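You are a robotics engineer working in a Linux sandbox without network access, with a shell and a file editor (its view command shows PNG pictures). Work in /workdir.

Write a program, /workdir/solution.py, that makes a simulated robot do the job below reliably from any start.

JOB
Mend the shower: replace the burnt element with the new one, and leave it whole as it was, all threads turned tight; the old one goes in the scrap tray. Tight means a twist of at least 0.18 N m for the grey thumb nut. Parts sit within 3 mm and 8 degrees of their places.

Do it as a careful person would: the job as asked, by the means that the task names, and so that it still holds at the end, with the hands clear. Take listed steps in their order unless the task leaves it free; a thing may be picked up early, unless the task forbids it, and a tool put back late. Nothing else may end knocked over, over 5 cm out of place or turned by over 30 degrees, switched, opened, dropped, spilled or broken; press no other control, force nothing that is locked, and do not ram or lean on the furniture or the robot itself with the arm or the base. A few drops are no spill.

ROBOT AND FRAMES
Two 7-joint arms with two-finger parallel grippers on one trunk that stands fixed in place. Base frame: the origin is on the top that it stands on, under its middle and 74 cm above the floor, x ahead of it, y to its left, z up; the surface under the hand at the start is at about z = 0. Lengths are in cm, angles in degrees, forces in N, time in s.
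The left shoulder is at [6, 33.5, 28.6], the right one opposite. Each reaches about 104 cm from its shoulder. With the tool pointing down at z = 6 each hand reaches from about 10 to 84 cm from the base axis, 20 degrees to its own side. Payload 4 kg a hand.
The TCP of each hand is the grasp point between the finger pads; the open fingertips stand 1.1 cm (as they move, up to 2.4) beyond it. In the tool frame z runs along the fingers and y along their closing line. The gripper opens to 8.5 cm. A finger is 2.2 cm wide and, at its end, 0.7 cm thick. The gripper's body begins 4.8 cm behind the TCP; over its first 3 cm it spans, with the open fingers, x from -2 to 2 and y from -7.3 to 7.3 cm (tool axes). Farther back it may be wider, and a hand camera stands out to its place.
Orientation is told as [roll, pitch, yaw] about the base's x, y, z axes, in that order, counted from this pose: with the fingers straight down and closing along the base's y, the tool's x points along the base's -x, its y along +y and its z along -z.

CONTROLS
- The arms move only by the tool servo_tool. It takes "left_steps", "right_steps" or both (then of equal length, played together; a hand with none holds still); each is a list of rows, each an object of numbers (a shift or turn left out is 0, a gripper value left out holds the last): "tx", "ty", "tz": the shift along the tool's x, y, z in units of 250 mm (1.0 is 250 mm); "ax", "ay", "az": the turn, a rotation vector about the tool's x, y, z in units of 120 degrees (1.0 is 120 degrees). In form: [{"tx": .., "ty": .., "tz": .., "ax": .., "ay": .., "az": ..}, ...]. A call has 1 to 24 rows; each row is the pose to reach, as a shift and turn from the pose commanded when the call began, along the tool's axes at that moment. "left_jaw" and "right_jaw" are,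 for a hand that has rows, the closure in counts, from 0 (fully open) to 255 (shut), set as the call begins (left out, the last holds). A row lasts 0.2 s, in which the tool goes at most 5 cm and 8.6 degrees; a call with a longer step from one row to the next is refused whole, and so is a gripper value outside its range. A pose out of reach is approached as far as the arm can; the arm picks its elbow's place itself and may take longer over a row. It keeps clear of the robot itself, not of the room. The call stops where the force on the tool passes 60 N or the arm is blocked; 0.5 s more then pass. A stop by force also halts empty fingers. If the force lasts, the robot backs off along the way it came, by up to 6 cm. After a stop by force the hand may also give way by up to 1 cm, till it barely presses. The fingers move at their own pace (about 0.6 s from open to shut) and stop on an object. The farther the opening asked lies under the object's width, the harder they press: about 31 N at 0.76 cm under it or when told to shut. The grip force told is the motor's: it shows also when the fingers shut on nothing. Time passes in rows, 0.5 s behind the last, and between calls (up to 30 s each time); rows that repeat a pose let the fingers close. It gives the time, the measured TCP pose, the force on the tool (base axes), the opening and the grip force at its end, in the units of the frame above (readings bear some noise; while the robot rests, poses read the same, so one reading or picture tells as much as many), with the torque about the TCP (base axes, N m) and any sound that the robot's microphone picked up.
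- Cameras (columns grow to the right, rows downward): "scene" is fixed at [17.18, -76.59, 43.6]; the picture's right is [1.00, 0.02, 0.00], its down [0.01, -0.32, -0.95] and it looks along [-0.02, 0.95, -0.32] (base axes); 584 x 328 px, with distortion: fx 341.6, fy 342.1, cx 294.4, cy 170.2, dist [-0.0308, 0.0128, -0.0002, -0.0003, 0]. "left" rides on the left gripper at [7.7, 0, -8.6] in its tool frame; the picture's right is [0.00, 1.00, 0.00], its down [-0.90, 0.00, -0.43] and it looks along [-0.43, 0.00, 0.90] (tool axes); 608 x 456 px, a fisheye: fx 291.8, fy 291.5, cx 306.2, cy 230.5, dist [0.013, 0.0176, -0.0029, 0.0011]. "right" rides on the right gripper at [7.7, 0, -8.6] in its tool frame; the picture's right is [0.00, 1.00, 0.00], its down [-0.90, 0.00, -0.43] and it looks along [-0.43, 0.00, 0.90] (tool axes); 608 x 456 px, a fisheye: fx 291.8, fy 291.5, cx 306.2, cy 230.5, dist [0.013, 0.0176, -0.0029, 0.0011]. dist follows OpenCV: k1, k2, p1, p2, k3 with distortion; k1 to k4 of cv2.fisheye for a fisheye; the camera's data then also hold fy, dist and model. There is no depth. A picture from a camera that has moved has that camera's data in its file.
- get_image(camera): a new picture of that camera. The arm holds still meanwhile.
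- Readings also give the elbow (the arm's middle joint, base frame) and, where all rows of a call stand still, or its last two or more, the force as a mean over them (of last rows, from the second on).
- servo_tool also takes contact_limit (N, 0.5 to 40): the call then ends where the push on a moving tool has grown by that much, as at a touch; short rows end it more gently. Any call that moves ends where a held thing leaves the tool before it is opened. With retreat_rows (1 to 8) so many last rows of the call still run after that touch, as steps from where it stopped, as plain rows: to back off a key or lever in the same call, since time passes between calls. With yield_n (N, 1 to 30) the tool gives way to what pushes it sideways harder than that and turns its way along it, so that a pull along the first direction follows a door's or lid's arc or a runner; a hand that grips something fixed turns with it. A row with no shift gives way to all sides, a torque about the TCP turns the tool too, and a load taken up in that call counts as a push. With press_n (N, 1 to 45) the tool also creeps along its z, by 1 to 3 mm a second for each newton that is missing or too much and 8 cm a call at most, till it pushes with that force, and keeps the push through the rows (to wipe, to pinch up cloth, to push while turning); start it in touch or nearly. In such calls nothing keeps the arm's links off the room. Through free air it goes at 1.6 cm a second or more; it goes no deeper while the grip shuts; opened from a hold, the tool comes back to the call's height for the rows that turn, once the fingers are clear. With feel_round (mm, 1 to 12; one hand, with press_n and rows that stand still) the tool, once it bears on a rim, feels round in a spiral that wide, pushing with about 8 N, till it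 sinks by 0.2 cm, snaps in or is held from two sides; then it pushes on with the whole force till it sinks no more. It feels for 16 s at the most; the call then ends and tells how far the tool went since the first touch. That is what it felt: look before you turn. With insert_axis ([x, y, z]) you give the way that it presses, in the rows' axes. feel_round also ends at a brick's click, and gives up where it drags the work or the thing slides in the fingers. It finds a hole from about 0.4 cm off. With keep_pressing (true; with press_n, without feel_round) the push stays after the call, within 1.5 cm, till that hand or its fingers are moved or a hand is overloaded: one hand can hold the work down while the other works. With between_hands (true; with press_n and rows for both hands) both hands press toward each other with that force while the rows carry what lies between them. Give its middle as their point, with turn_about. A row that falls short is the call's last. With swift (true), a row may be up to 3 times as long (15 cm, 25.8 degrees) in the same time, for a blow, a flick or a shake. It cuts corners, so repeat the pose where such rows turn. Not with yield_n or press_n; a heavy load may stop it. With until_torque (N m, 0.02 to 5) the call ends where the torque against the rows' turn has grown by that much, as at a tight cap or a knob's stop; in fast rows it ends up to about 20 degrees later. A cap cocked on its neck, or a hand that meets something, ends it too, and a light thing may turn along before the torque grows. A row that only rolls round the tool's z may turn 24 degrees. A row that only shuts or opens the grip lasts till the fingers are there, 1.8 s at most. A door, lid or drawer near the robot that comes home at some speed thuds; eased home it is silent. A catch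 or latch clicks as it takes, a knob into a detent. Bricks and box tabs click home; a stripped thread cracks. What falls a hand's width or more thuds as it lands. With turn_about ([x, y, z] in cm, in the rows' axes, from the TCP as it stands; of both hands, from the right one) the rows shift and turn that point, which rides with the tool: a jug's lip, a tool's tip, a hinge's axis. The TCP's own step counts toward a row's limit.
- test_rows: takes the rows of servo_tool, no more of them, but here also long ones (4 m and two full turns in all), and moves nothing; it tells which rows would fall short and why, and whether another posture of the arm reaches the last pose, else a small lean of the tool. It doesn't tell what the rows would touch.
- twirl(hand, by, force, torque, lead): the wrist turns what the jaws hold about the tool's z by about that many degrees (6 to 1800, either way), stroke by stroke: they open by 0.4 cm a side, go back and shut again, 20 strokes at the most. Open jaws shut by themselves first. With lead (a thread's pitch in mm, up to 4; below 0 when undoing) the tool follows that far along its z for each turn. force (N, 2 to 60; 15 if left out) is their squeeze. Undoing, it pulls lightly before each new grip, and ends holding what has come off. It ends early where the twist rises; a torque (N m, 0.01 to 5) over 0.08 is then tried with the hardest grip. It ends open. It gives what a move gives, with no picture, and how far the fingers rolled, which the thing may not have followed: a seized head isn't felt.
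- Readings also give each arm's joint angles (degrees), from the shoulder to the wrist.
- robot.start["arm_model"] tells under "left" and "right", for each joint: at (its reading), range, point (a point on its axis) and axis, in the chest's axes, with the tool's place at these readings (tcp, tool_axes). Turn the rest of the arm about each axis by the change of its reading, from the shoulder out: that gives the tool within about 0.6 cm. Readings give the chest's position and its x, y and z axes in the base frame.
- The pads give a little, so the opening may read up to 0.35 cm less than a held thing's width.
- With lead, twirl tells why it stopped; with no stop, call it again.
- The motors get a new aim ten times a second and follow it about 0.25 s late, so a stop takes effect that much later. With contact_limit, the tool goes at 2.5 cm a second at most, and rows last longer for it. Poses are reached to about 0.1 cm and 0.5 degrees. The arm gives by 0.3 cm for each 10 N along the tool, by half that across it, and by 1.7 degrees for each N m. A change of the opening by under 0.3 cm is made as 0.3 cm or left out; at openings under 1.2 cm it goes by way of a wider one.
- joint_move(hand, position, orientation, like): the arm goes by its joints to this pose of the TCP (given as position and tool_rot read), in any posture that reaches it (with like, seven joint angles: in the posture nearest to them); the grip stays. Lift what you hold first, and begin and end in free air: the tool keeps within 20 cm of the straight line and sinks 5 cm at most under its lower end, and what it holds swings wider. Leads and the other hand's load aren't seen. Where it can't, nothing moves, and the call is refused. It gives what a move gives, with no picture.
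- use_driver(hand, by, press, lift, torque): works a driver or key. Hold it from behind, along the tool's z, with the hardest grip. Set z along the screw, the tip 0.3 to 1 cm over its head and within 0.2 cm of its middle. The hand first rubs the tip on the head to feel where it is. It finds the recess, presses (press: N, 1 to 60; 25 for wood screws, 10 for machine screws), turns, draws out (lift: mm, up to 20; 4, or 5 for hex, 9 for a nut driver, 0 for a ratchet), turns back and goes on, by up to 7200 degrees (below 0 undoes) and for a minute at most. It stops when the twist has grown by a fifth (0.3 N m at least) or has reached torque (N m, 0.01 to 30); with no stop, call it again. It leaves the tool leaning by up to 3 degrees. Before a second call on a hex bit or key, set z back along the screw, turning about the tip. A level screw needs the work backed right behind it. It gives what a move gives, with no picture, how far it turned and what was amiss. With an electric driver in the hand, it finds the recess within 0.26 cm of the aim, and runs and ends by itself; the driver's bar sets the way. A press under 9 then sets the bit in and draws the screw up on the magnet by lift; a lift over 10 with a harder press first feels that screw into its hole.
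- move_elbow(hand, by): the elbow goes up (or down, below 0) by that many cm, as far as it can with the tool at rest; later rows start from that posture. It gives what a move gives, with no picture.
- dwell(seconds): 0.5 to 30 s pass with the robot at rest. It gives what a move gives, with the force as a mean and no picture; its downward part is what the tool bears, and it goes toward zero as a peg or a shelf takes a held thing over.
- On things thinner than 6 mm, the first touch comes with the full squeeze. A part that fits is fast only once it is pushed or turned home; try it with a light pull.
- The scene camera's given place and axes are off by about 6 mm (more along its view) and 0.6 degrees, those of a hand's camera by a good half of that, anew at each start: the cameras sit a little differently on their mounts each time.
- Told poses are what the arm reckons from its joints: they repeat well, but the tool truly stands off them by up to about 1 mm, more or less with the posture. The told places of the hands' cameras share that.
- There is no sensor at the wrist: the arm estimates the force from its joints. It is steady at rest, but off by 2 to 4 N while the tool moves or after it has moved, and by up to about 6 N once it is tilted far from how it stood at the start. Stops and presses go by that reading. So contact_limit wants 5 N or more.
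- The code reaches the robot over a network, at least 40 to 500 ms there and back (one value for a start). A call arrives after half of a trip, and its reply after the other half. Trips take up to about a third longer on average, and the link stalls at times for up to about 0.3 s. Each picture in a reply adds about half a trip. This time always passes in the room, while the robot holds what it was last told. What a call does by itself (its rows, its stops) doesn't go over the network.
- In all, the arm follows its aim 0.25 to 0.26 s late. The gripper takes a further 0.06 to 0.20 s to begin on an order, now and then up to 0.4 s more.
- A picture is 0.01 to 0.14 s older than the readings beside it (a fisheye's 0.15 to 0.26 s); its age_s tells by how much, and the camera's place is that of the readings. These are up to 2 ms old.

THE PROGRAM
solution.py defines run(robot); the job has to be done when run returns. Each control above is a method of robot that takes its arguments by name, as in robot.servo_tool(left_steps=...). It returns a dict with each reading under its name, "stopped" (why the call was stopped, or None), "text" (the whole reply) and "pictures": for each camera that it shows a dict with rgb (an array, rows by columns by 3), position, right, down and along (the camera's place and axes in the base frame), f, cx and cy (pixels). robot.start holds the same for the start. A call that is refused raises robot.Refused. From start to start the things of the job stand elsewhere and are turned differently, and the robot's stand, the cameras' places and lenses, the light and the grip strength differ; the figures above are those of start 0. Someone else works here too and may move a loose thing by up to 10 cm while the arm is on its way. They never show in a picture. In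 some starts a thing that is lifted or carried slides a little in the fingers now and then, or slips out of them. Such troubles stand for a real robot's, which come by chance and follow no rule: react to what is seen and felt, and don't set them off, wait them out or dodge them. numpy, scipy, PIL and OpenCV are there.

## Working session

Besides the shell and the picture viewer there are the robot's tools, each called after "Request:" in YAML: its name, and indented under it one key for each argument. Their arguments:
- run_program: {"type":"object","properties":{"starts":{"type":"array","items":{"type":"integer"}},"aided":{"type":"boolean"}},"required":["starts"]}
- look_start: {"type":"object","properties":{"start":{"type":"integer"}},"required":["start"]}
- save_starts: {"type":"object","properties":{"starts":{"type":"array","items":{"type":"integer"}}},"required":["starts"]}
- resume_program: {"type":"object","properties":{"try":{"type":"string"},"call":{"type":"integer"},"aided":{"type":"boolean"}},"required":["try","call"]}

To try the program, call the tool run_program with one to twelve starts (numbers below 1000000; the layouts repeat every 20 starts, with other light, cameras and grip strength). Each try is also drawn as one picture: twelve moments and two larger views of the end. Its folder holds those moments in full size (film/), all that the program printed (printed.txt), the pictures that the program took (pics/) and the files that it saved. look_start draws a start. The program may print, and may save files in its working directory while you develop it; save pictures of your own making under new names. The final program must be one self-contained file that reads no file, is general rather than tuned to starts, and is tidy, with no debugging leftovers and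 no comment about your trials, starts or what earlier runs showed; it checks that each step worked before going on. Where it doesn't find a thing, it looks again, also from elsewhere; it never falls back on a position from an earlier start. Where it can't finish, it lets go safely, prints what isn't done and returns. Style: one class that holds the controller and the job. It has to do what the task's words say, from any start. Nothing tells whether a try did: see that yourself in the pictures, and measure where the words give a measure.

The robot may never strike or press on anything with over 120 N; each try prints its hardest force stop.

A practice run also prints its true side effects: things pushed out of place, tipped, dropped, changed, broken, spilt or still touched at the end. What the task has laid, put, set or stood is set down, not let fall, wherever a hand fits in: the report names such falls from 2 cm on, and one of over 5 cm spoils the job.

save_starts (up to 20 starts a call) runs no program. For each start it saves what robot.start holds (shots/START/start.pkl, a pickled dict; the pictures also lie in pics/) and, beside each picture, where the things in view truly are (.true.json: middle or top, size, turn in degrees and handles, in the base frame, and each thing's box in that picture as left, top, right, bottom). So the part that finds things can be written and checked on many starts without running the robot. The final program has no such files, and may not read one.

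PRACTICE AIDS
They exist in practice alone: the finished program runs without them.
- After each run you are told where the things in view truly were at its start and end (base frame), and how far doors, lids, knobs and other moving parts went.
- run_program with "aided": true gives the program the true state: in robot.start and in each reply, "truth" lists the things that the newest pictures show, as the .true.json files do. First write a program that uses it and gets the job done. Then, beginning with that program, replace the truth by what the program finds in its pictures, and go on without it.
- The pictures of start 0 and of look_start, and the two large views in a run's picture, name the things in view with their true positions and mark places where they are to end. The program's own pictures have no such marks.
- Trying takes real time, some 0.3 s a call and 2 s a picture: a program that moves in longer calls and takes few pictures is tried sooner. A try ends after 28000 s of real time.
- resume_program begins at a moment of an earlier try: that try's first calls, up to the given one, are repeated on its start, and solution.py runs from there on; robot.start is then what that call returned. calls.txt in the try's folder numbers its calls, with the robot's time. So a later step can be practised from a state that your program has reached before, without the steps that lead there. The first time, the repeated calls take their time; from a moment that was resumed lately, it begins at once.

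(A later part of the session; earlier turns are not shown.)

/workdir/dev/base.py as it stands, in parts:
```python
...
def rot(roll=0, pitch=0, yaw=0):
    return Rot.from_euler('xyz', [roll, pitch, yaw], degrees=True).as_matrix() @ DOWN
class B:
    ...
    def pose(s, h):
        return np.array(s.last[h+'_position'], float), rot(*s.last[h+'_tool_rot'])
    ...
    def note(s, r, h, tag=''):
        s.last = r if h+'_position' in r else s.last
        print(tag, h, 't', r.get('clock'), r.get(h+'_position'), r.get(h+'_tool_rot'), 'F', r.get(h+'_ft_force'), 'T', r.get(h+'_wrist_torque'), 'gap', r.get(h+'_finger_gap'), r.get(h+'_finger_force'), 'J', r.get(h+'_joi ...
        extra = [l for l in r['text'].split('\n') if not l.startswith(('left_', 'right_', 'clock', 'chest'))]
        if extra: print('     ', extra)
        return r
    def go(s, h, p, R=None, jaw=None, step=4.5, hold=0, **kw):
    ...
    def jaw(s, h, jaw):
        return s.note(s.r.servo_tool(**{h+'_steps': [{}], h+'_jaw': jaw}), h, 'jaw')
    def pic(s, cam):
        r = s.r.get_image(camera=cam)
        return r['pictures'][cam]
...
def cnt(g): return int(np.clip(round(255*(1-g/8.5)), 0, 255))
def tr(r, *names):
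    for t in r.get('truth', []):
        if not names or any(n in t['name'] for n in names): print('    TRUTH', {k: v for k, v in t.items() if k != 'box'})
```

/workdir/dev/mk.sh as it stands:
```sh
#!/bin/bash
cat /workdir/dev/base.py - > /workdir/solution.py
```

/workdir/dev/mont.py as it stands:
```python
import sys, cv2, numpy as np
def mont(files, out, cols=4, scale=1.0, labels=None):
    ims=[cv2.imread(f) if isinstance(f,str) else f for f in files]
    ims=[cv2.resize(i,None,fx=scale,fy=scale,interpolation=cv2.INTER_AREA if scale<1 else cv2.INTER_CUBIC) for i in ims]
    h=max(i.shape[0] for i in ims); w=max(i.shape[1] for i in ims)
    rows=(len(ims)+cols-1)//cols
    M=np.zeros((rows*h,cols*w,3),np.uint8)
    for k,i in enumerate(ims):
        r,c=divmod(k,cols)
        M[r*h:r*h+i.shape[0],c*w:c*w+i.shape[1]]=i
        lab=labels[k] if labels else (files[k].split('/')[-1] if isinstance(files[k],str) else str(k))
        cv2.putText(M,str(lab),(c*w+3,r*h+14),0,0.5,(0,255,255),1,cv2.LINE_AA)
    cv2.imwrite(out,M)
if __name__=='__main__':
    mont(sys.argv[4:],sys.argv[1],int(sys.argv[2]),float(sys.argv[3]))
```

```bash
cd /workdir; d=$(ls -d runs/* | tail -1); echo $d; cut -c1-400 $d/printed.txt | grep -v "^      \[\"right joints allow[^,]*,[^,]*$"; cat $d/calls.txt; ls $d/pics | grep png
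```

```text
runs/003_start0
go right t 2.9 [21.68, 9.99, 29.98] [0.0, 0.0, 0.0] F [-0.7, 1.8, -2.3] T [-0.22, 0.08, 0.18] gap 8.52 0.1 J [62.9, 21.5, -10.2, 81.4, 3.8, 77.4, 106.7] stop None
jaw right t 5.2 [21.53, 10.01, 29.95] [0.0, 0.0, 0.0] F [-1.4, 3.0, -2.8] T [-0.24, 0.01, 0.22] gap 7.04 0.1 J [63.1, 21.5, -10.2, 81.5, 3.8, 77.3, 106.5] stop None
7 45
jaw right t 6.5 [21.54, 10.01, 29.96] [0.0, 0.0, 0.0] F [-1.3, 3.1, -2.9] T [-0.27, 0.0, 0.23] gap 6.04 0.0 J [63.0, 21.5, -10.2, 81.5, 3.8, 77.3, 106.6] stop None
6 75
jaw right t 7.9 [21.53, 10.01, 29.96] [0.0, 0.0, 0.0] F [-1.3, 3.1, -2.8] T [-0.26, 0.02, 0.24] gap 5.04 0.0 J [63.1, 21.5, -10.2, 81.5, 3.8, 77.3, 106.6] stop None
5 105
jaw right t 9.4 [21.53, 10.02, 29.95] [0.0, 0.0, 0.0] F [-1.3, 3.0, -3.0] T [-0.25, 0.01, 0.22] gap 4.04 0.0 J [63.1, 21.5, -10.2, 81.5, 3.8, 77.3, 106.6] stop None
4 135
jaw right t 10.8 [21.53, 10.01, 29.95] [0.0, 0.0, 0.0] F [-1.2, 2.9, -2.7] T [-0.23, 0.02, 0.23] gap 3.04 0.0 J [63.1, 21.5, -10.2, 81.5, 3.8, 77.3, 106.6] stop None
3 165
jaw right t 12.3 [21.53, 10.01, 29.95] [0.0, 0.0, 0.0] F [-1.1, 2.8, -2.9] T [-0.22, 0.03, 0.24] gap 2.04 0.0 J [63.1, 21.5, -10.2, 81.5, 3.8, 77.3, 106.6] stop None
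2 195
jaw right t 13.8 [21.53, 10.02, 29.95] [0.0, 0.0, 0.0] F [-1.4, 2.9, -2.8] T [-0.22, 0.01, 0.23] gap 1.04 0.1 J [63.1, 21.5, -10.3, 81.5, 3.8, 77.3, 106.6] stop None
1 225
jaw right t 15.2 [21.53, 10.02, 29.94] [0.0, 0.0, 0.0] F [-1.3, 2.8, -3.1] T [-0.22, 0.01, 0.24] gap 0.48 0.1 J [63.1, 21.5, -10.3, 81.5, 3.8, 77.3, 106.6] stop None
0.5 240
jaw right t 16.9 [21.53, 10.02, 29.94] [0.0, 0.0, 0.0] F [-1.3, 3.0, -2.7] T [-0.24, 0.02, 0.24] gap 5.04 0.0 J [63.1, 21.5, -10.3, 81.5, 3.8, 77.3, 106.6] stop None
5 105
go right t 18.9 [21.52, 9.9, 18.29] [0.0, 0.0, 0.0] F [1.3, 0.1, -1.2] T [0.07, 0.35, 0.31] gap 5.04 0.1 J [62.5, 27.6, -11.0, 95.1, 6.0, 57.9, 104.6] stop None
go right t 20.5 [21.42, 10.08, 18.15] [0.0, 0.0, 0.0] F [1.2, -0.4, -2.0] T [0.06, 0.27, 0.29] gap 5.04 0.0 J [62.7, 27.9, -11.0, 95.0, 6.1, 57.7, 104.3] stop None
jaw right t 23.1 [21.42, 9.96, 18.2] [-0.2, 0.0, 0.0] F [0.0, -2.6, -1.1] T [-0.07, 0.17, 0.31] gap 3.4 30.7 J [62.6, 27.8, -11.0, 95.0, 6.1, 57.9, 104.4] stop None
    TRUTH {'name': 'shower rose', 'centre': [21.5, 10.0, 12.4], 'size': [12.6, 12.6, 6.3], 'yaw': -90.0, 'tilt': 0, 'foot_top_z': [9.3, 15.6]}
    TRUTH {'name': 'grey thumb nut', 'centre': [21.5, 10.0, 16.5], 'size': [3.4, 3.4, 1.9], 'yaw': -90.0, 'tilt': 0, 'foot_top_z': [15.6, 17.5]}
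twirl right t 96.0 [21.51, 9.98, 18.5] [-0.9, -0.4, 0.5] F [-1.4, 1.4, -1.1] T [-0.17, -0.06, 0.2] gap 5.08 0.1 J [42.5, 34.7, -44.4, 93.2, 26.9, 64.0, 86.2] stop None
      ['fingers rolled: -720.0', 'strokes: 6']
clock: 96.0
left_position: [41.13, 42.05, 43.3]
left_tool_rot: [0.0, -0.1, 0.1]
left_ft_force: [0.1, 0.0, 0.0]
left_mean force: [0.03, -0.03, 0.03]
left_wrist_torque: [0.0, 0.0, 0.0]
left_finger_gap: 8.52
left_finger_force: 0.1
left_joint angles: [-1.7, 6.6, 15.3, 76.5, -1.8, 97.0, -163.3]
left_elbow: [11.0, 33.7, 70.4]
right_position: [21.51, 9.98, 18.5]
right_tool_rot: [-0.9, -0.4, 0.5]
right_ft_force: [-1.4, 1.4, -1.1]
right_mean force: [-1.36, 1.36, -1.12]
right_wrist_torque: [-0.17, -0.06, 0.2]
right_finger_gap: 5.08
right_finger_force: 0.1
right_joint angles: [42.5, 34.7, -44.4, 93.2, 26.9, 64.0, 86.2]
right_elbow: [23.91, -17.61, 63.41]
chest position: [0.01, 0.01, 28.59]
chest axes: [[1.0, 0.0, 0.0], [0.0, 1.0, 0.0], [0.0, 0.0, 1.0]]
fingers rolled: -720.0
strokes: 6
    TRUTH {'name': 'shower rose', 'centre': [21.5, 10.0, 12.4], 'size': [12.6, 12.6, 6.3], 'yaw': -90.0, 'tilt': 0, 'foot_top_z': [9.3, 15.6]}
    TRUTH {'name': 'grey thumb nut', 'centre': [21.5, 10.0, 16.8], 'size': [3.4, 3.4, 1.9], 'yaw': -90.0, 'tilt': 0, 'foot_top_z': [15.8, 17.7]}
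twirl right t 168.9 [21.47, 10.0, 18.78] [-0.9, -0.6, 0.3] F [-0.5, -2.0, 0.0] T [0.38, 0.11, 0.15] gap 5.08 0.1 J [42.1, 34.8, -45.3, 92.9, 27.5, 64.7, 85.5] stop None
      ['fingers rolled: -720.0', 'strokes: 6']

    TRUTH {'name': 'shower rose', 'centre': [21.5, 10.0, 12.4], 'size': [12.6, 12.6, 6.3], 'yaw': -90.0, 'tilt': 0, 'foot_top_z': [9.3, 15.6]}
    TRUTH {'name': 'grey thumb nut', 'centre': [21.5, 10.0, 17.0], 'size': [3.4, 3.4, 1.9], 'yaw': -91.0, 'tilt': 0, 'foot_top_z': [16.1, 18.0]}
twirl right t 242.5 [21.55, 9.99, 19.09] [-1.1, -0.9, 1.0] F [-0.1, 1.0, -0.5] T [-0.07, 0.27, 0.09] gap 5.08 0.1 J [42.2, 34.7, -45.6, 92.6, 27.8, 65.3, 86.0] stop None
      ['fingers rolled: -720.0', 'strokes: 6']

    TRUTH {'name': 'shower rose', 'centre': [21.5, 10.0, 12.4], 'size': [12.6, 12.6, 6.3], 'yaw': -90.0, 'tilt': 0, 'foot_top_z': [9.3, 15.6]}
    TRUTH {'name': 'grey thumb nut', 'centre': [21.5, 10.0, 17.3], 'size': [3.4, 3.4, 1.9], 'yaw': -93.0, 'tilt': 0, 'foot_top_z': [16.3, 18.2]}
twirl right t 265.7 [21.49, 9.99, 19.73] [-0.7, 1.0, 100.9] F [0.1, -0.3, -2.8] T [0.11, 0.27, 0.11] gap 3.4 30.8 J [32.0, 45.7, -70.8, 91.9, 45.0, 76.2, 171.1] stop it has come off its thread and is still held
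      ['fingers rolled: -280.0', 'strokes: 3', 'stopped: it has come off its thread and is still held']

    TRUTH {'name': 'shower rose', 'centre': [21.5, 10.0, 12.4], 'size': [12.6, 12.6, 6.3], 'yaw': -90.0, 'tilt': 0, 'foot_top_z': [9.3, 15.6]}
    TRUTH {'name': 'grey thumb nut', 'centre': [21.5, 10.0, 17.9], 'size': [3.4, 3.4, 1.9], 'yaw': -172.0, 'tilt': 3, 'foot_top_z': [16.8, 18.9]}
1 2.9 s servo_tool
2 5.2 s servo_tool
3 6.5 s servo_tool
4 7.9 s servo_tool
5 9.4 s servo_tool
6 10.8 s servo_tool
7 12.3 s servo_tool
8 13.8 s servo_tool
9 15.2 s servo_tool
10 16.9 s servo_tool
11 18.9 s servo_tool
12 20.5 s servo_tool
13 20.9 s get_image
14 23.1 s servo_tool
15 96.0 s twirl
16 96.4 s get_image
17 168.9 s twirl
18 169.4 s get_image
19 242.5 s twirl
20 242.9 s get_image
21 265.7 s twirl
22 266.2 s get_image
000_left.png
000_right.png
000_scene.png
016_right.png
021_right.png
024_right.png
027_right.png
030_right.png
```

```bash
cd /workdir; cat > dev/show.sh <<'E'
#!/bin/bash
d=${1:-$(ls -d /workdir/runs/* | tail -1)}; echo $d; cut -c1-330 $d/printed.txt | grep -v "^      \[\"[a-z]* joints allow[^,]*,[^,]*$"; tail -1 $d/calls.txt; ls $d/pics | grep png | tr '\n' ' '
E
chmod +x dev/show.sh
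cat > dev/lastpics.py <<'E'
import sys, glob; sys.path.insert(0,'/workdir/dev')
from mont import mont
d=sorted(glob.glob('/workdir/runs/*'))[-1] if len(sys.argv)<5 else sys.argv[4]
n=int(sys.argv[1]); cols=int(sys.argv[2]); sc=float(sys.argv[3])
mont(sorted(glob.glob(d+'/pics/*.png'))[-n:],'/tmp/a.png',cols,sc)
E
sed -i "s/print(tag, h, 't'/print(tag, h, 't'/" dev/base.py
dev/mk.sh <<'E'
def run(robot):
    b = B(robot); h='right'
    print(robot.start.keys())
    if 'right_position' not in robot.start: b.last = robot.dwell(seconds=0.5)
    p,R=b.pose(h)
    b.go(h, p+[0,0,4]); b.pic(h)
    b.go(h, p+[0,0,6], rot(0,0,0)); tr(robot.get_image(camera=h))
    b.go(h, [34,-18,25], rot(0,0,0))
    b.go(h, [34,-18,4.5], rot(0,0,0)); b.pic(h)
    r=b.go(h, [34,-18,2.0], step=0.3, contact_limit=5); tr(robot.get_image(camera=h),'nut')
    b.jaw(h, cnt(5)); 
    b.go(h, [34,-18,10]); tr(robot.get_image(camera=h),'nut')
    b.go(h, [34,-18,25])
    b.go(h, [21.5,10,24], rot(0,0,0)); b.pic(h)
    b.go(h, [27,10,22], rot(0,0,0)); b.pic(h)
    b.go('left', [22,31,22], rot(0,0,-90)); b.pic('left')
    b.go('left', [22,26,18], rot(0,-40,-90)); b.pic('left')
E
```

```text
(no output)
```

Request:
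resume_program:
  try: "003_start0"
  call: 21
  aided: true

```text
start 0: the program ran to its end; ended at 300 s after 21 calls; force stops 0; side effects: none; picture: runs/004_start0/film.png
truly, at the start (base frame, cm): shower rose middle [21.5, 10.0, 12.4], turned -90.0 degrees; new element middle [19.8, 27.4, 2.2], turned 166.0 degrees; grey thumb nut middle [21.5, 10.0, 16.5], turned -90.0 degrees; scrap top [16.6, -15.6, 0.4], turned -66.0 degrees; leaflet middle [50.2, 6.9, 13.3], turned -74.0 degrees
truly, at the end (base frame, cm): shower rose middle [21.5, 10.0, 12.4], turned -90.0 degrees; new element middle [19.8, 27.4, 2.2], turned 166.0 degrees; grey thumb nut middle [34.0, -18.0, 1.0], turned 87.0 degrees; scrap top [16.6, -15.6, 0.4], turned -66.0 degrees; leaflet middle [50.2, 6.9, 13.3], turned -74.0 degrees; scrap tray middle [16.6, -15.6, 1.5], turned -66.0 degrees
, 0.1, 0.1] F [-0.4, 1.8, -1.5] T [-0.15, 0.07, 0.22] gap 3.4 30.6 J [6.2, 37.3, -30.0, 129.5, 47.0, 24.8, 104.9] stop stopped in row 8 (right hand): the force on the tool changed by as much as was asked; the commanded pose now lies on the row's line, as far along as the tool got
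      ["right joints allow a turn about the tool's z of: [360.0, -100.0]", "stopped in row 8 (right hand): the force on the tool changed by as much as was asked; the commanded pose now lies on the row's line, as far along as the tool got"]
    TRUTH {'name': 'grey thumb nut', 'centre': [34.0, -18.0, 1.0], 'size': [3.4, 3.4, 1.9], 'yaw': 87.0, 'tilt': 2, 'foot_top_z': [0.0, 2.0]}
jaw right t 281.4 [34.04, -17.98, 2.87] [-0.4, 0.1, 0.1] F [-0.4, 1.4, -2.1] T [-0.14, 0.06, 0.21] gap 5.0 0.1 J [6.3, 37.3, -29.9, 129.5, 47.0, 24.8, 104.9] stop None
      ["right joints allow a turn about the tool's z of: [360.0, -100.0]"]
go right t 282.7 [33.91, -18.02, 9.99] [-0.3, 0.0, 0.1] F [1.1, 0.3, -3.9] T [0.01, 0.22, 0.16] gap 5.0 0.0 J [-5.0, 28.8, -44.3, 126.0, 33.9, 37.7, 116.5] stop None
      ["right joints allow a turn about the tool's z of: [360.0, -100.0]"]
    TRUTH {'name': 'grey thumb nut', 'centre': [34.0, -18.0, 1.0], 'size': [3.4, 3.4, 1.9], 'yaw': 87.0, 'tilt': 0, 'foot_top_z': [0.0, 1.9]}
go right t 285.2 [34.04, -18.06, 24.99] [-0.3, 0.0, 0.1] F [0.7, -0.1, -1.2] T [0.06, 0.28, 0.22] gap 5.0 0.0 J [-24.0, 12.5, -61.1, 110.8, 12.5, 63.8, 138.0] stop None
      ["right joints allow a turn about the tool's z of: [320.0, -100.0]"]
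go right t 288.3 [21.51, 9.92, 24.13] [-0.1, 0.1, 0.0] F [-1.1, -0.7, -2.6] T [0.12, -0.02, 0.17] gap 5.0 0.0 J [37.8, 32.6, -52.0, 88.0, 26.3, 72.5, 86.5] stop None
      ["right joints allow a turn about the tool's z of: [320.0, -120.0]"]
go right t 291.1 [26.87, 10.15, 21.97] [0.3, -0.1, 0.0] F [1.5, 1.9, -1.1] T [-0.36, 0.25, 0.32] gap 5.0 0.0 J [34.3, 36.2, -50.3, 86.3, 28.9, 70.8, 91.4] stop None
      ["right joints allow a turn about the tool's z of: [330.0, -110.0]"]
go left t 295.2 [21.95, 31.06, 21.95] [0.0, -0.1, -90.2] F [-1.5, -0.9, 0.1] T [0.0, -0.21, 0.05] gap 8.52 0.1 J [12.4, -15.1, 4.6, 136.3, 1.3, 58.7, -98.5] stop None
      ["left joints allow a turn about the tool's z of: [260.0, -150.0]"]
go left t 298.9 [22.11, 25.94, 17.97] [0.3, -39.8, -90.1] F [-2.7, 1.3, -0.9] T [-0.17, -0.41, 0.47] gap 8.52 0.1 J [-36.6, 9.3, 2.6, 145.1, -36.0, 59.0, -22.5] stop None
      ["left joints allow a turn about the tool's z of: [200.0, -150.0]"]
```

```bash
cd /workdir; dev/show.sh; python3 dev/lastpics.py 9 3 1.05
```

```text
/workdir/runs/004_start0
dict_keys(['stopped', 'text', 'clock', 'left_position', 'left_tool_rot', 'left_ft_force', 'left_wrist_torque', 'left_finger_gap', 'left_finger_force', 'left_joint angles', 'left_elbow', 'right_position', 'right_tool_rot', 'right_ft_force', 'right_wrist_torque', 'right_finger_gap', 'right_finger_force', 'right_joint angles', 'rig
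go right t 266.9 [21.51, 10.03, 23.7] [-0.6, 1.0, 100.9] F [1.0, -0.3, -2.1] T [0.21, 0.21, 0.14] gap 3.4 30.9 J [30.8, 45.4, -76.4, 87.6, 44.8, 83.2, 171.4] stop None
go right t 271.1 [21.49, 9.96, 25.75] [-0.1, -0.1, 0.4] F [0.1, 0.7, -3.1] T [-0.27, -0.01, 0.23] gap 3.4 30.7 J [38.1, 31.6, -52.0, 86.1, 25.4, 74.9, 87.7] stop None
    TRUTH {'name': 'shower rose', 'centre': [21.5, 10.0, 12.4], 'size': [12.6, 12.6, 6.3], 'yaw': -90.0, 'tilt': 0, 'foot_top_z': [9.3, 15.6]}
    TRUTH {'name': 'new element', 'centre': [19.8, 27.4, 2.2], 'size': [3.8, 3.8, 4.4], 'yaw': 166.0, 'tilt': 0, 'foot_top_z': [0.0, 4.4]}
    TRUTH {'name': 'grey thumb nut', 'centre': [21.4, 10.0, 23.9], 'size': [3.4, 3.4, 1.9], 'yaw': 87.0, 'tilt': 2, 'foot_top_z': [22.9, 24.9]}
    TRUTH {'name': 'scrap', 'top': [16.6, -15.6, 0.4], 'size': [12.4, 9.4], 'yaw': -66.0}
    TRUTH {'name': 'leaflet', 'centre': [50.2, 6.9, 13.3], 'size': [42.0, 19.3, 26.5], 'yaw': -74.0, 'tilt': 0, 'foot_top_z': [0.0, 26.5]}
    TRUTH {'name': 'scrap tray', 'centre': [16.6, -15.6, 1.5], 'size': [13.0, 10.0, 3.0], 'yaw': -66.0, 'tilt': 0, 'foot_top_z': [0.0, 3.0]}
go right t 274.1 [33.86, -18.11, 24.95] [0.3, 0.0, -0.5] F [-0.5, 0.2, -2.2] T [-0.06, -0.02, 0.16] gap 3.4 30.6 J [-23.8, 11.4, -59.5, 111.3, 10.8, 63.1, 139.4] stop None
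go right t 276.1 [34.02, -18.04, 4.54] [0.1, 0.1, 0.1] F [1.2, 0.8, -1.9] T [-0.07, 0.01, 0.08] gap 3.4 30.9 J [2.9, 35.2, -33.8, 129.1, 43.7, 27.4, 108.2] stop None
go right t 279.2 [34.02, -17.96, 2.88] [-0.3, 0.1, 0.1] F [-0.4, 1.8, -1.5] T [-0.15, 0.07, 0.22] gap 3.4 30.6 J [6.2, 37.3, -30.0, 129.5, 47.0, 24.8, 104.9] stop stopped in row 8 (right hand): the force on the tool changed by as much as was asked; the commanded pose now lies on the row's line, as far along as the tool got
      ["right joints allow a turn about the tool's z of: [360.0, -100.0]", "stopped in row 8 (right hand): the force on the tool changed by as much as was asked; the commanded pose now lies on the row's line, as far along as the tool got"]
    TRUTH {'name': 'grey thumb nut', 'centre': [34.0, -18.0, 1.0], 'size': [3.4, 3.4, 1.9], 'yaw': 87.0, 'tilt': 2, 'foot_top_z': [0.0, 2.0]}
jaw right t 281.4 [34.04, -17.98, 2.87] [-0.4, 0.1, 0.1] F [-0.4, 1.4, -2.1] T [-0.14, 0.06, 0.21] gap 5.0 0.1 J [6.3, 37.3, -29.9, 129.5, 47.0, 24.8, 104.9] stop None
go right t 282.7 [33.91, -18.02, 9.99] [-0.3, 0.0, 0.1] F [1.1, 0.3, -3.9] T [0.01, 0.22, 0.16] gap 5.0 0.0 J [-5.0, 28.8, -44.3, 126.0, 33.9, 37.7, 116.5] stop None
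    TRUTH {'name': 'grey thumb nut', 'centre': [34.0, -18.0, 1.0], 'size': [3.4, 3.4, 1.9], 'yaw': 87.0, 'tilt': 0, 'foot_top_z': [0.0, 1.9]}
go right t 285.2 [34.04, -18.06, 24.99] [-0.3, 0.0, 0.1] F [0.7, -0.1, -1.2] T [0.06, 0.28, 0.22] gap 5.0 0.0 J [-24.0, 12.5, -61.1, 110.8, 12.5, 63.8, 138.0] stop None
go right t 288.3 [21.51, 9.92, 24.13] [-0.1, 0.1, 0.0] F [-1.1, -0.7, -2.6] T [0.12, -0.02, 0.17] gap 5.0 0.0 J [37.8, 32.6, -52.0, 88.0, 26.3, 72.5, 86.5] stop None
go right t 291.1 [26.87, 10.15, 21.97] [0.3, -0.1, 0.0] F [1.5, 1.9, -1.1] T [-0.36, 0.25, 0.32] gap 5.0 0.0 J [34.3, 36.2, -50.3, 86.3, 28.9, 70.8, 91.4] stop None
go left t 295.2 [21.95, 31.06, 21.95] [0.0, -0.1, -90.2] F [-1.5, -0.9, 0.1] T [0.0, -0.21, 0.05] gap 8.52 0.1 J [12.4, -15.1, 4.6, 136.3, 1.3, 58.7, -98.5] stop None
go left t 298.9 [22.11, 25.94, 17.97] [0.3, -39.8, -90.1] F [-2.7, 1.3, -0.9] T [-0.17, -0.41, 0.47] gap 8.52 0.1 J [-36.6, 9.3, 2.6, 145.1, -36.0, 59.0, -22.5] stop None
42 299.3 s get_image
032_right.png 034_right.png 037_right.png 039_right.png 043_right.png 046_right.png 048_right.png 051_left.png 053_left.png 
```

View /tmp/a.png

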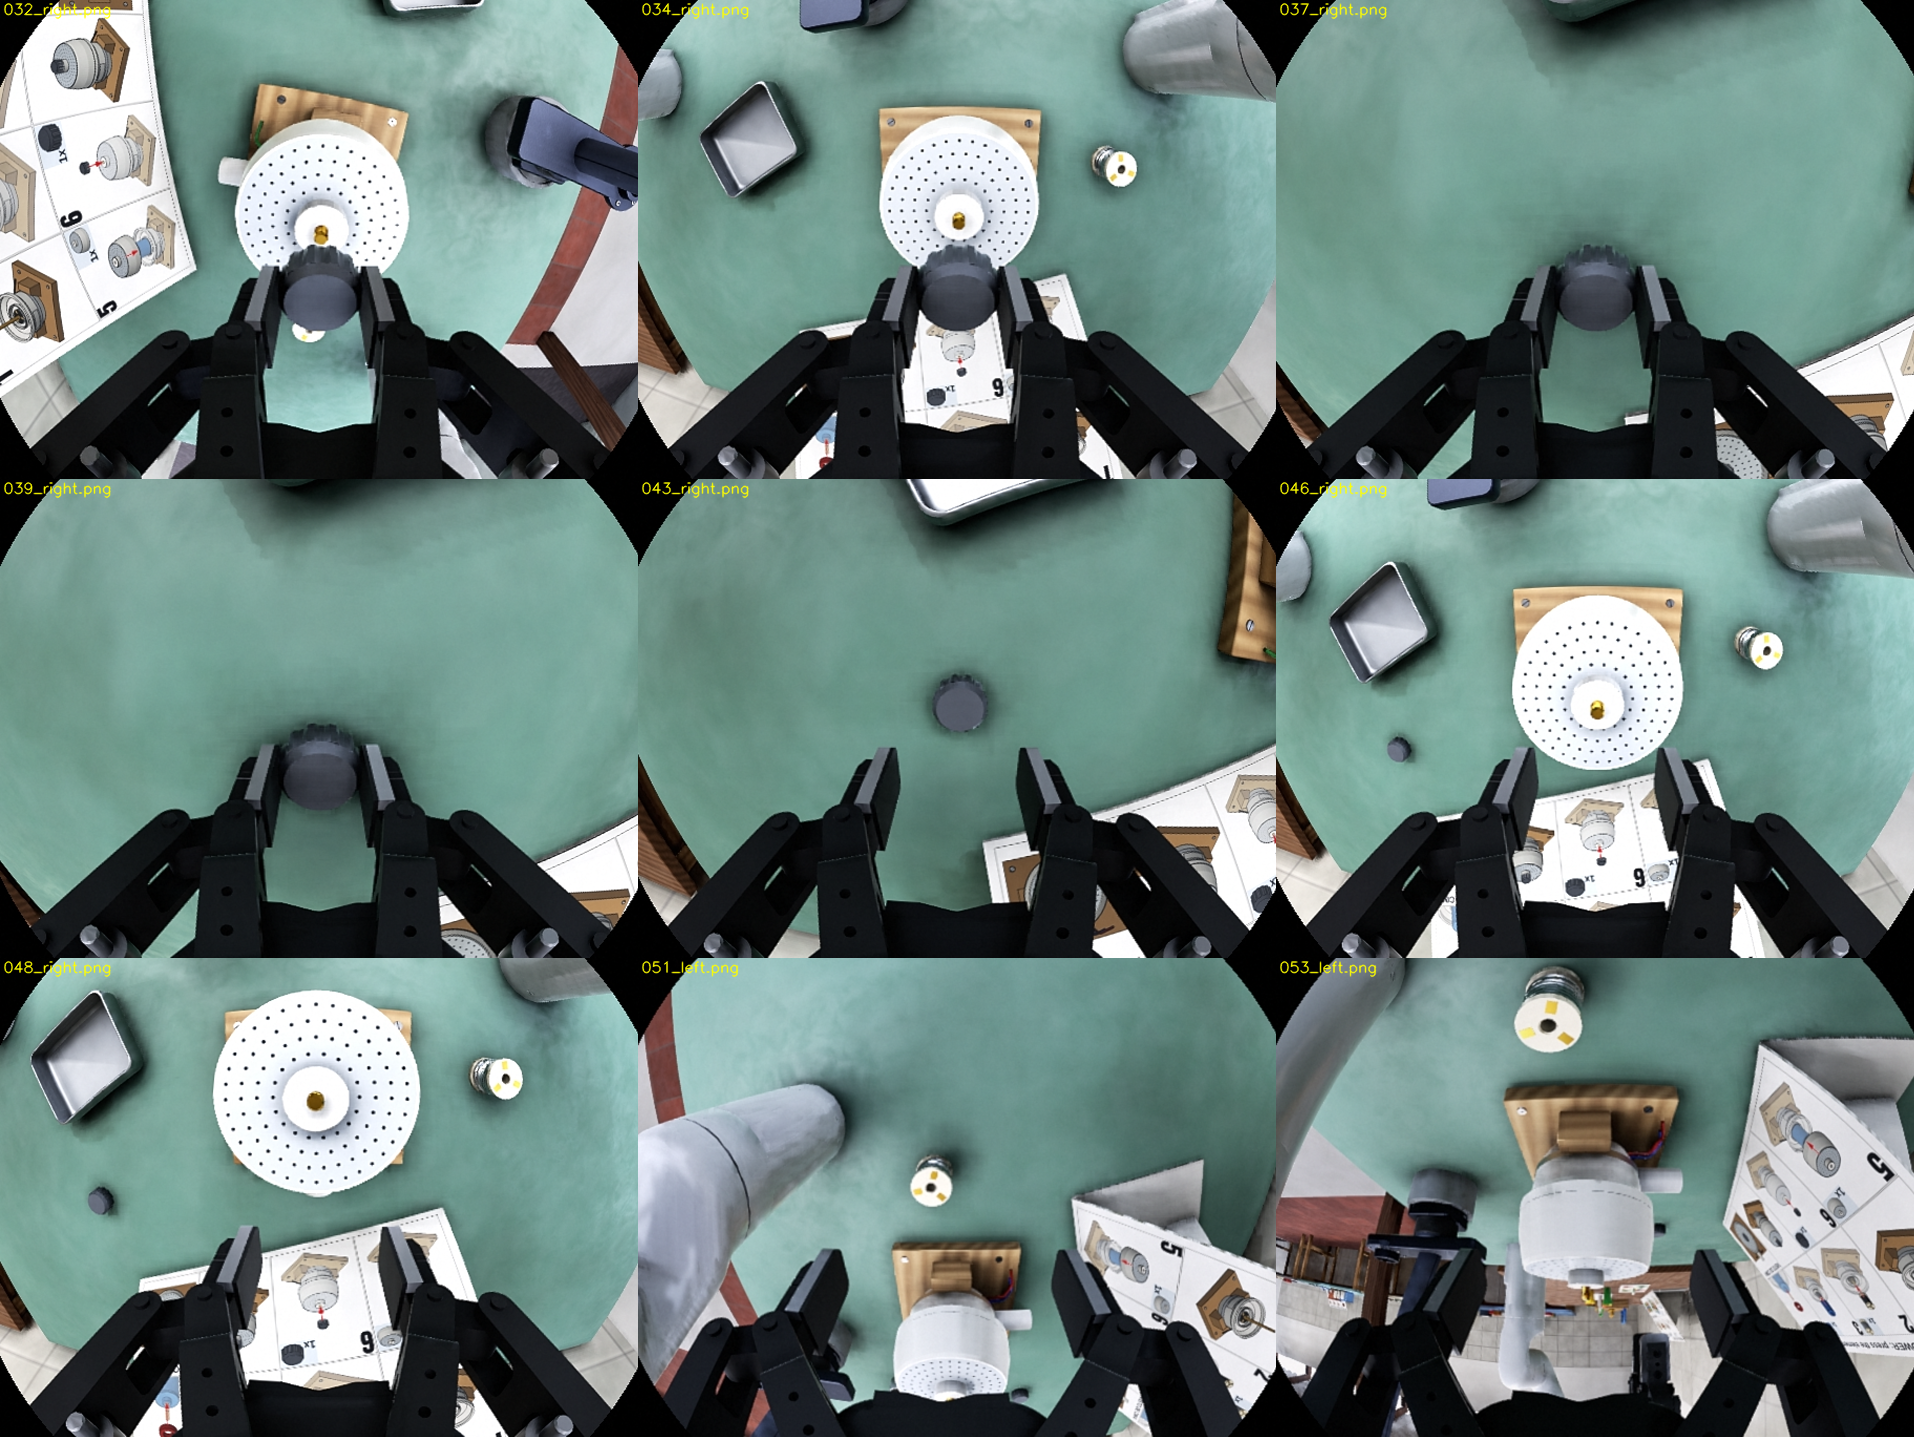

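```bash
cd /workdir; cat > dev/cam.py <<'E'
import json, cv2, numpy as np
np.set_printoptions(precision=3, suppress=True, linewidth=200)
def load(path):
    path=path.replace('.png','')
    d=json.load(open(path+'.json'))
    d['rgb']=cv2.imread(path+'.png')[:,:,::-1].copy()
    for k in ('position','right','down','along','dist'): d[k]=np.array(d[k],float)
    return d
def axes(c):
    M=np.array([c['right'],c['down'],c['along']]); u,s,v=np.linalg.svd(M); return u@v
def proj(c,P):
    P=np.asarray(P,float); q=(P-c['position'])@axes(c).T
    k=c['dist']
    if c['model']=='fisheye':
        r=np.hypot(q[...,0],q[...,1])+1e-9; th=np.arctan2(r,q[...,2]); t2=th*th
        td=th*(1+t2*(k[0]+t2*(k[1]+t2*(k[2]+t2*k[3]))))
        return np.stack([c['f']*td*q[...,0]/r+c['cx'],c['fy']*td*q[...,1]/r+c['cy']],-1)
    x=q[...,0]/q[...,2]; y=q[...,1]/q[...,2]; r2=x*x+y*y; s=1+k[0]*r2+k[1]*r2*r2+k[4]*r2**3
    return np.stack([c['f']*(x*s+2*k[2]*x*y+k[3]*(r2+2*x*x))+c['cx'],c['fy']*(y*s+k[2]*(r2+2*y*y)+2*k[3]*x*y)+c['cy']],-1)
def ray(c,uv):
    uv=np.asarray(uv,float); x=(uv[...,0]-c['cx'])/c['f']; y=(uv[...,1]-c['cy'])/c['fy']; td=np.hypot(x,y)+1e-9; th=td.copy(); k=c['dist']
    for _ in range(12):
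        t2=th*th; th=td/(1+t2*(k[0]+t2*(k[1]+t2*(k[2]+t2*k[3]))))
    return np.stack([np.sin(th)*x/td,np.sin(th)*y/td,np.cos(th)],-1)@axes(c)
def onz(c,uv,z):
    d=ray(c,uv); return c['position']+d*((z-c['position'][2])/d[...,2])[...,None]
def ortho(c,xy,z,half,res):
    g=np.arange(-half,half+1e-6,res); X,Y=np.meshgrid(xy[0]+g,xy[1]+g,indexing='ij')
    uv=proj(c,np.stack([X,Y,np.full_like(X,z)],-1)).astype(np.float32)
    return cv2.remap(c['rgb'],uv[...,0],uv[...,1],cv2.INTER_CUBIC)
def side(c,xy,z0,z1,half,res=0.02):
    """vertical plane through xy facing the camera, with a cm grid"""
    d=np.array(xy)-c['position'][:2]; d/=np.linalg.norm(d); e=np.array([d[1],-d[0]])
    S,Z=np.meshgrid(np.arange(-half,half,res),np.arange(z1,z0,-res))
    uv=proj(c,np.stack([xy[0]+S*e[0],xy[1]+S*e[1],Z],-1)).astype(np.float32)
    im=cv2.remap(c['rgb'],uv[...,0],uv[...,1],cv2.INTER_CUBIC)[:,:,::-1].copy()
    for z in range(int(np.ceil(z0)),int(z1)+1):
        y=int((z1-z)/res); cv2.line(im,(0,y),(im.shape[1],y),(255,0,255),1); cv2.putText(im,str(z),(2,y-2),0,0.45,(0,0,255),1)
    for s in range(-int(half),int(half)+1):
        x=int((s+half)/res); cv2.line(im,(x,0),(x,im.shape[0]),(255,200,0),1)
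    return im
E
python3 - <<'E'
import sys; sys.path.insert(0,'dev')
from cam import *; from mont import mont
d='runs/004_start0/pics/'
ims=[side(load(d+f),(21.5,10),6,19,8,0.025) for f in ('053_left','051_left')]
print(load(d+'053_left')['position'])
mont(ims,'/tmp/a.png',2,1)
E
```

```text
[22.15 37.38 19.74]
```

View /tmp/a.png

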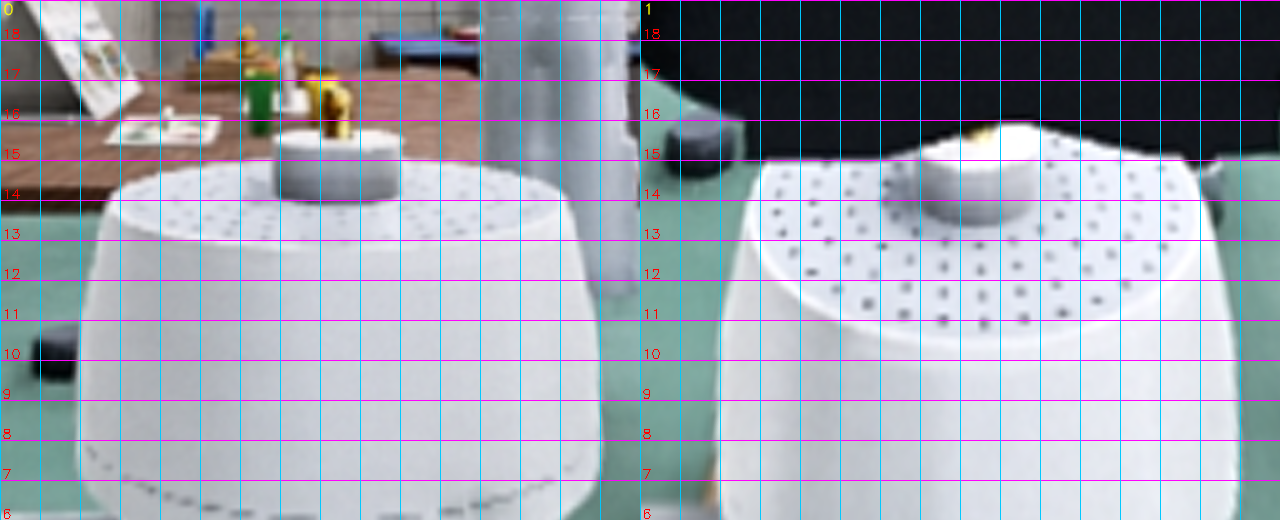

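```bash
cd /workdir; dev/mk.sh <<'E'
def run(robot):
    b = B(robot); h='right'
    if 'right_position' not in robot.start: b.last = robot.dwell(seconds=0.5)
    b.go(h, [21.5,10,20], rot(0,0,0), jaw=cnt(5))
    b.go(h, [21.5,10,16.75], rot(0,0,0), step=1, hold=2); b.pic(h)
    b.jaw(h,255); b.pic(h)
    b.go(h, [21.5,10,19], step=0.5, hold=2); tr(robot.get_image(camera='left'),'rose')
    b.go(h, [21.5,10,27], step=1.5, hold=2); tr(robot.get_image(camera='left'))
    b.pic(h)
    b.go(h, [36,-28,27], rot(0,0,0))
    b.go(h, [36,-28,9], rot(0,0,0))
    r=b.go(h, [36,-28,6.0], step=0.3, contact_limit=5); tr(robot.get_image(camera=h),'rose')
    b.jaw(h, cnt(5)); 
    b.go(h, [36,-28,25]); tr(robot.get_image(camera=h),'rose')
    b.go(h, [21.5,10,24], rot(0,0,0)); tr(robot.get_image(camera=h))
    b.go(h, [27,10,20], rot(0,0,0)); b.pic(h)
    b.pic('left')
E
```

```text
(no output)
```

Request:
resume_program:
  try: "004_start0"
  call: 41
  aided: true

```text
start 0: the program ran to its end; ended at 332 s after 22 calls; force stops 0; side effects: none; picture: runs/005_start0/film.png
truly, at the start (base frame, cm): shower rose middle [21.5, 10.0, 12.4], turned -90.0 degrees; new element middle [19.8, 27.4, 2.2], turned 166.0 degrees; grey thumb nut middle [21.5, 10.0, 16.5], turned -90.0 degrees; scrap top [16.6, -15.6, 0.4], turned -66.0 degrees; leaflet middle [50.2, 6.9, 13.3], turned -74.0 degrees
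truly, at the end (base frame, cm): blue heating chamber middle [21.5, 10.0, 10.5], turned -90.0 degrees; red sealing ring middle [21.5, 10.0, 13.3], turned -90.0 degrees; shower rose middle [36.1, -27.9, 3.2], turned -90.0 degrees; new element middle [19.8, 27.4, 2.2], turned 166.0 degrees; grey thumb nut middle [34.0, -18.0, 1.0], turned 87.0 degrees; scrap top [16.6, -15.6, 0.4], turned -66.0 degrees; leaflet middle [50.2, 6.9, 13.3], turned -74.0 degrees; scrap tray middle [16.6, -15.6, 1.5], turned -66.0 degrees
", "stopped in row 8 (right hand): the force on the tool changed by as much as was asked; the commanded pose now lies on the row's line, as far along as the tool got"]
    TRUTH {'name': 'shower rose', 'centre': [36.1, -27.9, 3.2], 'size': [12.6, 12.6, 6.3], 'yaw': -90.0, 'tilt': 0, 'foot_top_z': [0.0, 6.4]}
jaw right t 321.2 [36.09, -27.91, 7.55] [0.0, 0.1, 0.0] F [-1.6, 0.5, -0.2] T [-0.21, 0.03, 0.38] gap 5.0 0.1 J [-17.1, 29.1, -34.9, 129.8, 33.6, 30.1, 135.8] stop None
      ["right joints allow a turn about the tool's z of: [360.0, -80.0]"]
go right t 323.0 [35.87, -28.0, 24.99] [0.0, -0.1, 0.0] F [-0.5, -0.7, -1.8] T [0.05, 0.01, 0.12] gap 5.0 0.0 J [-40.3, 7.6, -54.4, 113.2, 6.9, 62.4, 162.9] stop None
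      ["right joints allow a turn about the tool's z of: [340.0, -90.0]"]
    TRUTH {'name': 'shower rose', 'centre': [36.1, -27.9, 3.2], 'size': [12.6, 12.6, 6.3], 'yaw': -90.0, 'tilt': 0, 'foot_top_z': [0.0, 6.3]}
go right t 327.4 [21.54, 9.86, 24.0] [0.1, 0.1, 0.0] F [0.1, -0.1, -4.5] T [0.09, 0.05, 0.23] gap 5.0 0.1 J [37.9, 32.2, -51.4, 88.5, 25.9, 71.9, 86.8] stop None
      ["right joints allow a turn about the tool's z of: [320.0, -120.0]"]
    TRUTH {'name': 'blue heating chamber', 'centre': [21.5, 10.0, 10.5], 'size': [5.4, 5.3, 6.2], 'yaw': -90.0, 'tilt': 0, 'foot_top_z': [7.4, 13.6]}
    TRUTH {'name': 'red sealing ring', 'centre': [21.5, 10.0, 13.3], 'size': [4.0, 4.0, 1.0], 'yaw': -90.0, 'tilt': 0, 'foot_top_z': [12.8, 13.8]}
    TRUTH {'name': 'shower rose', 'centre': [36.1, -27.9, 3.2], 'size': [12.6, 12.6, 6.3], 'yaw': -90.0, 'tilt': 0, 'foot_top_z': [0.0, 6.3]}
    TRUTH {'name': 'new element', 'centre': [19.8, 27.4, 2.2], 'size': [3.8, 3.8, 4.4], 'yaw': 166.0, 'tilt': 0, 'foot_top_z': [0.0, 4.4]}
    TRUTH {'name': 'grey thumb nut', 'centre': [34.0, -18.0, 1.0], 'size': [3.4, 3.4, 1.9], 'yaw': 87.0, 'tilt': 0, 'foot_top_z': [0.0, 1.9]}
    TRUTH {'name': 'scrap', 'top': [16.6, -15.6, 0.4], 'size': [12.4, 9.4], 'yaw': -66.0}
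    TRUTH {'name': 'leaflet', 'centre': [50.2, 6.9, 13.3], 'size': [42.0, 19.3, 26.5], 'yaw': -74.0, 'tilt': 0, 'foot_top_z': [0.0, 26.5]}
    TRUTH {'name': 'scrap tray', 'centre': [16.6, -15.6, 1.5], 'size': [13.0, 10.0, 3.0], 'yaw': -66.0, 'tilt': 0, 'foot_top_z': [0.0, 3.0]}
go right t 330.2 [26.86, 10.09, 20.04] [0.0, 0.0, 0.0] F [0.5, 0.7, -1.8] T [0.07, 0.14, 0.1] gap 5.0 0.0 J [34.9, 37.3, -48.9, 88.0, 29.4, 68.2, 90.9] stop None
      ["right joints allow a turn about the tool's z of: [330.0, -110.0]"]
```

```bash
cd /workdir; dev/show.sh | grep -v "leaflet\|scrap\|new el"; python3 dev/lastpics.py 9 3 1.05
```

```text
/workdir/runs/005_start0
go right t 300.2 [21.51, 9.95, 19.96] [-0.3, -0.1, 0.0] F [-0.7, 1.6, -1.8] T [-0.23, 0.07, 0.21] gap 5.0 0.0 J [39.0, 35.1, -50.0, 92.3, 28.9, 66.6, 84.2] stop None
go right t 302.3 [21.48, 10.02, 16.75] [0.1, 0.1, 0.0] F [0.1, 1.5, -0.7] T [-0.22, 0.15, 0.1] gap 5.0 0.1 J [39.7, 37.3, -48.5, 95.4, 30.9, 61.6, 82.4] stop None
jaw right t 304.7 [21.48, 10.02, 16.79] [0.0, 0.1, 0.0] F [0.1, 0.4, -0.2] T [-0.2, 0.2, 0.18] gap 3.2 31.4 J [39.7, 37.3, -48.5, 95.3, 30.9, 61.7, 82.5] stop None
go right t 307.6 [21.55, 10.01, 18.97] [0.1, 0.1, 0.0] F [-0.9, 0.9, -3.0] T [-0.05, -0.03, 0.2] gap 3.2 31.1 J [39.0, 35.7, -49.7, 93.5, 29.4, 64.7, 83.8] stop None
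    TRUTH {'name': 'shower rose', 'centre': [21.5, 10.0, 14.6], 'size': [12.6, 12.6, 6.3], 'yaw': -90.0, 'tilt': 0, 'foot_top_z': [11.4, 17.8]}
go right t 310.8 [21.5, 10.0, 26.99] [0.1, 0.1, 0.0] F [0.7, 0.7, -2.4] T [-0.18, 0.09, 0.15] gap 3.2 30.7 J [37.6, 30.9, -52.7, 84.6, 24.8, 76.6, 87.9] stop None
    TRUTH {'name': 'blue heating chamber', 'centre': [21.5, 10.0, 10.5], 'size': [5.4, 5.3, 6.2], 'yaw': -90.0, 'tilt': 0, 'foot_top_z': [7.4, 13.6]}
    TRUTH {'name': 'red sealing ring', 'centre': [21.5, 10.0, 13.3], 'size': [4.0, 4.0, 1.0], 'yaw': -90.0, 'tilt': 0, 'foot_top_z': [12.8, 13.8]}
    TRUTH {'name': 'shower rose', 'centre': [21.5, 10.0, 22.6], 'size': [12.6, 12.6, 6.3], 'yaw': -90.0, 'tilt': 0, 'foot_top_z': [19.4, 25.8]}
    TRUTH {'name': 'grey thumb nut', 'centre': [34.0, -18.0, 1.0], 'size': [3.4, 3.4, 1.9], 'yaw': 87.0, 'tilt': 0, 'foot_top_z': [0.0, 1.9]}
go right t 315.1 [36.1, -28.09, 26.89] [0.1, 0.1, 0.0] F [0.2, 0.2, -2.3] T [-0.01, 0.24, 0.08] gap 3.2 30.6 J [-39.1, 5.9, -51.7, 110.2, 4.9, 66.3, 165.5] stop None
go right t 316.8 [35.95, -27.91, 9.02] [0.1, 0.1, 0.0] F [0.9, 0.9, -2.3] T [-0.07, 0.13, 0.3] gap 3.2 30.9 J [-19.5, 27.1, -37.7, 129.0, 30.6, 32.8, 138.5] stop None
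go right t 319.3 [36.08, -27.91, 7.54] [0.0, 0.1, 0.0] F [-1.6, 0.5, -0.5] T [-0.24, 0.06, 0.37] gap 3.2 30.9 J [-17.1, 29.1, -34.9, 129.8, 33.6, 30.1, 135.8] stop stopped in row 8 (right hand): the force on the tool changed by as much as was asked; the commanded pose now lies on the row's line, as far along as the tool got
      ["right joints allow a turn about the tool's z of: [360.0, -80.0]", "stopped in row 8 (right hand): the force on the tool changed by as much as was asked; the commanded pose now lies on the row's line, as far along as the tool got"]
    TRUTH {'name': 'shower rose', 'centre': [36.1, -27.9, 3.2], 'size': [12.6, 12.6, 6.3], 'yaw': -90.0, 'tilt': 0, 'foot_top_z': [0.0, 6.4]}
jaw right t 321.2 [36.09, -27.91, 7.55] [0.0, 0.1, 0.0] F [-1.6, 0.5, -0.2] T [-0.21, 0.03, 0.38] gap 5.0 0.1 J [-17.1, 29.1, -34.9, 129.8, 33.6, 30.1, 135.8] stop None
go right t 323.0 [35.87, -28.0, 24.99] [0.0, -0.1, 0.0] F [-0.5, -0.7, -1.8] T [0.05, 0.01, 0.12] gap 5.0 0.0 J [-40.3, 7.6, -54.4, 113.2, 6.9, 62.4, 162.9] stop None
    TRUTH {'name': 'shower rose', 'centre': [36.1, -27.9, 3.2], 'size': [12.6, 12.6, 6.3], 'yaw': -90.0, 'tilt': 0, 'foot_top_z': [0.0, 6.3]}
go right t 327.4 [21.54, 9.86, 24.0] [0.1, 0.1, 0.0] F [0.1, -0.1, -4.5] T [0.09, 0.05, 0.23] gap 5.0 0.1 J [37.9, 32.2, -51.4, 88.5, 25.9, 71.9, 86.8] stop None
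    TRUTH {'name': 'blue heating chamber', 'centre': [21.5, 10.0, 10.5], 'size': [5.4, 5.3, 6.2], 'yaw': -90.0, 'tilt': 0, 'foot_top_z': [7.4, 13.6]}
    TRUTH {'name': 'red sealing ring', 'centre': [21.5, 10.0, 13.3], 'size': [4.0, 4.0, 1.0], 'yaw': -90.0, 'tilt': 0, 'foot_top_z': [12.8, 13.8]}
    TRUTH {'name': 'shower rose', 'centre': [36.1, -27.9, 3.2], 'size': [12.6, 12.6, 6.3], 'yaw': -90.0, 'tilt': 0, 'foot_top_z': [0.0, 6.3]}
    TRUTH {'name': 'grey thumb nut', 'centre': [34.0, -18.0, 1.0], 'size': [3.4, 3.4, 1.9], 'yaw': 87.0, 'tilt': 0, 'foot_top_z': [0.0, 1.9]}
go right t 330.2 [26.86, 10.09, 20.04] [0.0, 0.0, 0.0] F [0.5, 0.7, -1.8] T [0.07, 0.14, 0.1] gap 5.0 0.0 J [34.9, 37.3, -48.9, 88.0, 29.4, 68.2, 90.9] stop None
63 331.3 s get_image
057_right.png 059_right.png 061_left.png 064_left.png 065_right.png 069_right.png 072_right.png 075_right.png 077_right.png 078_left.png 
```

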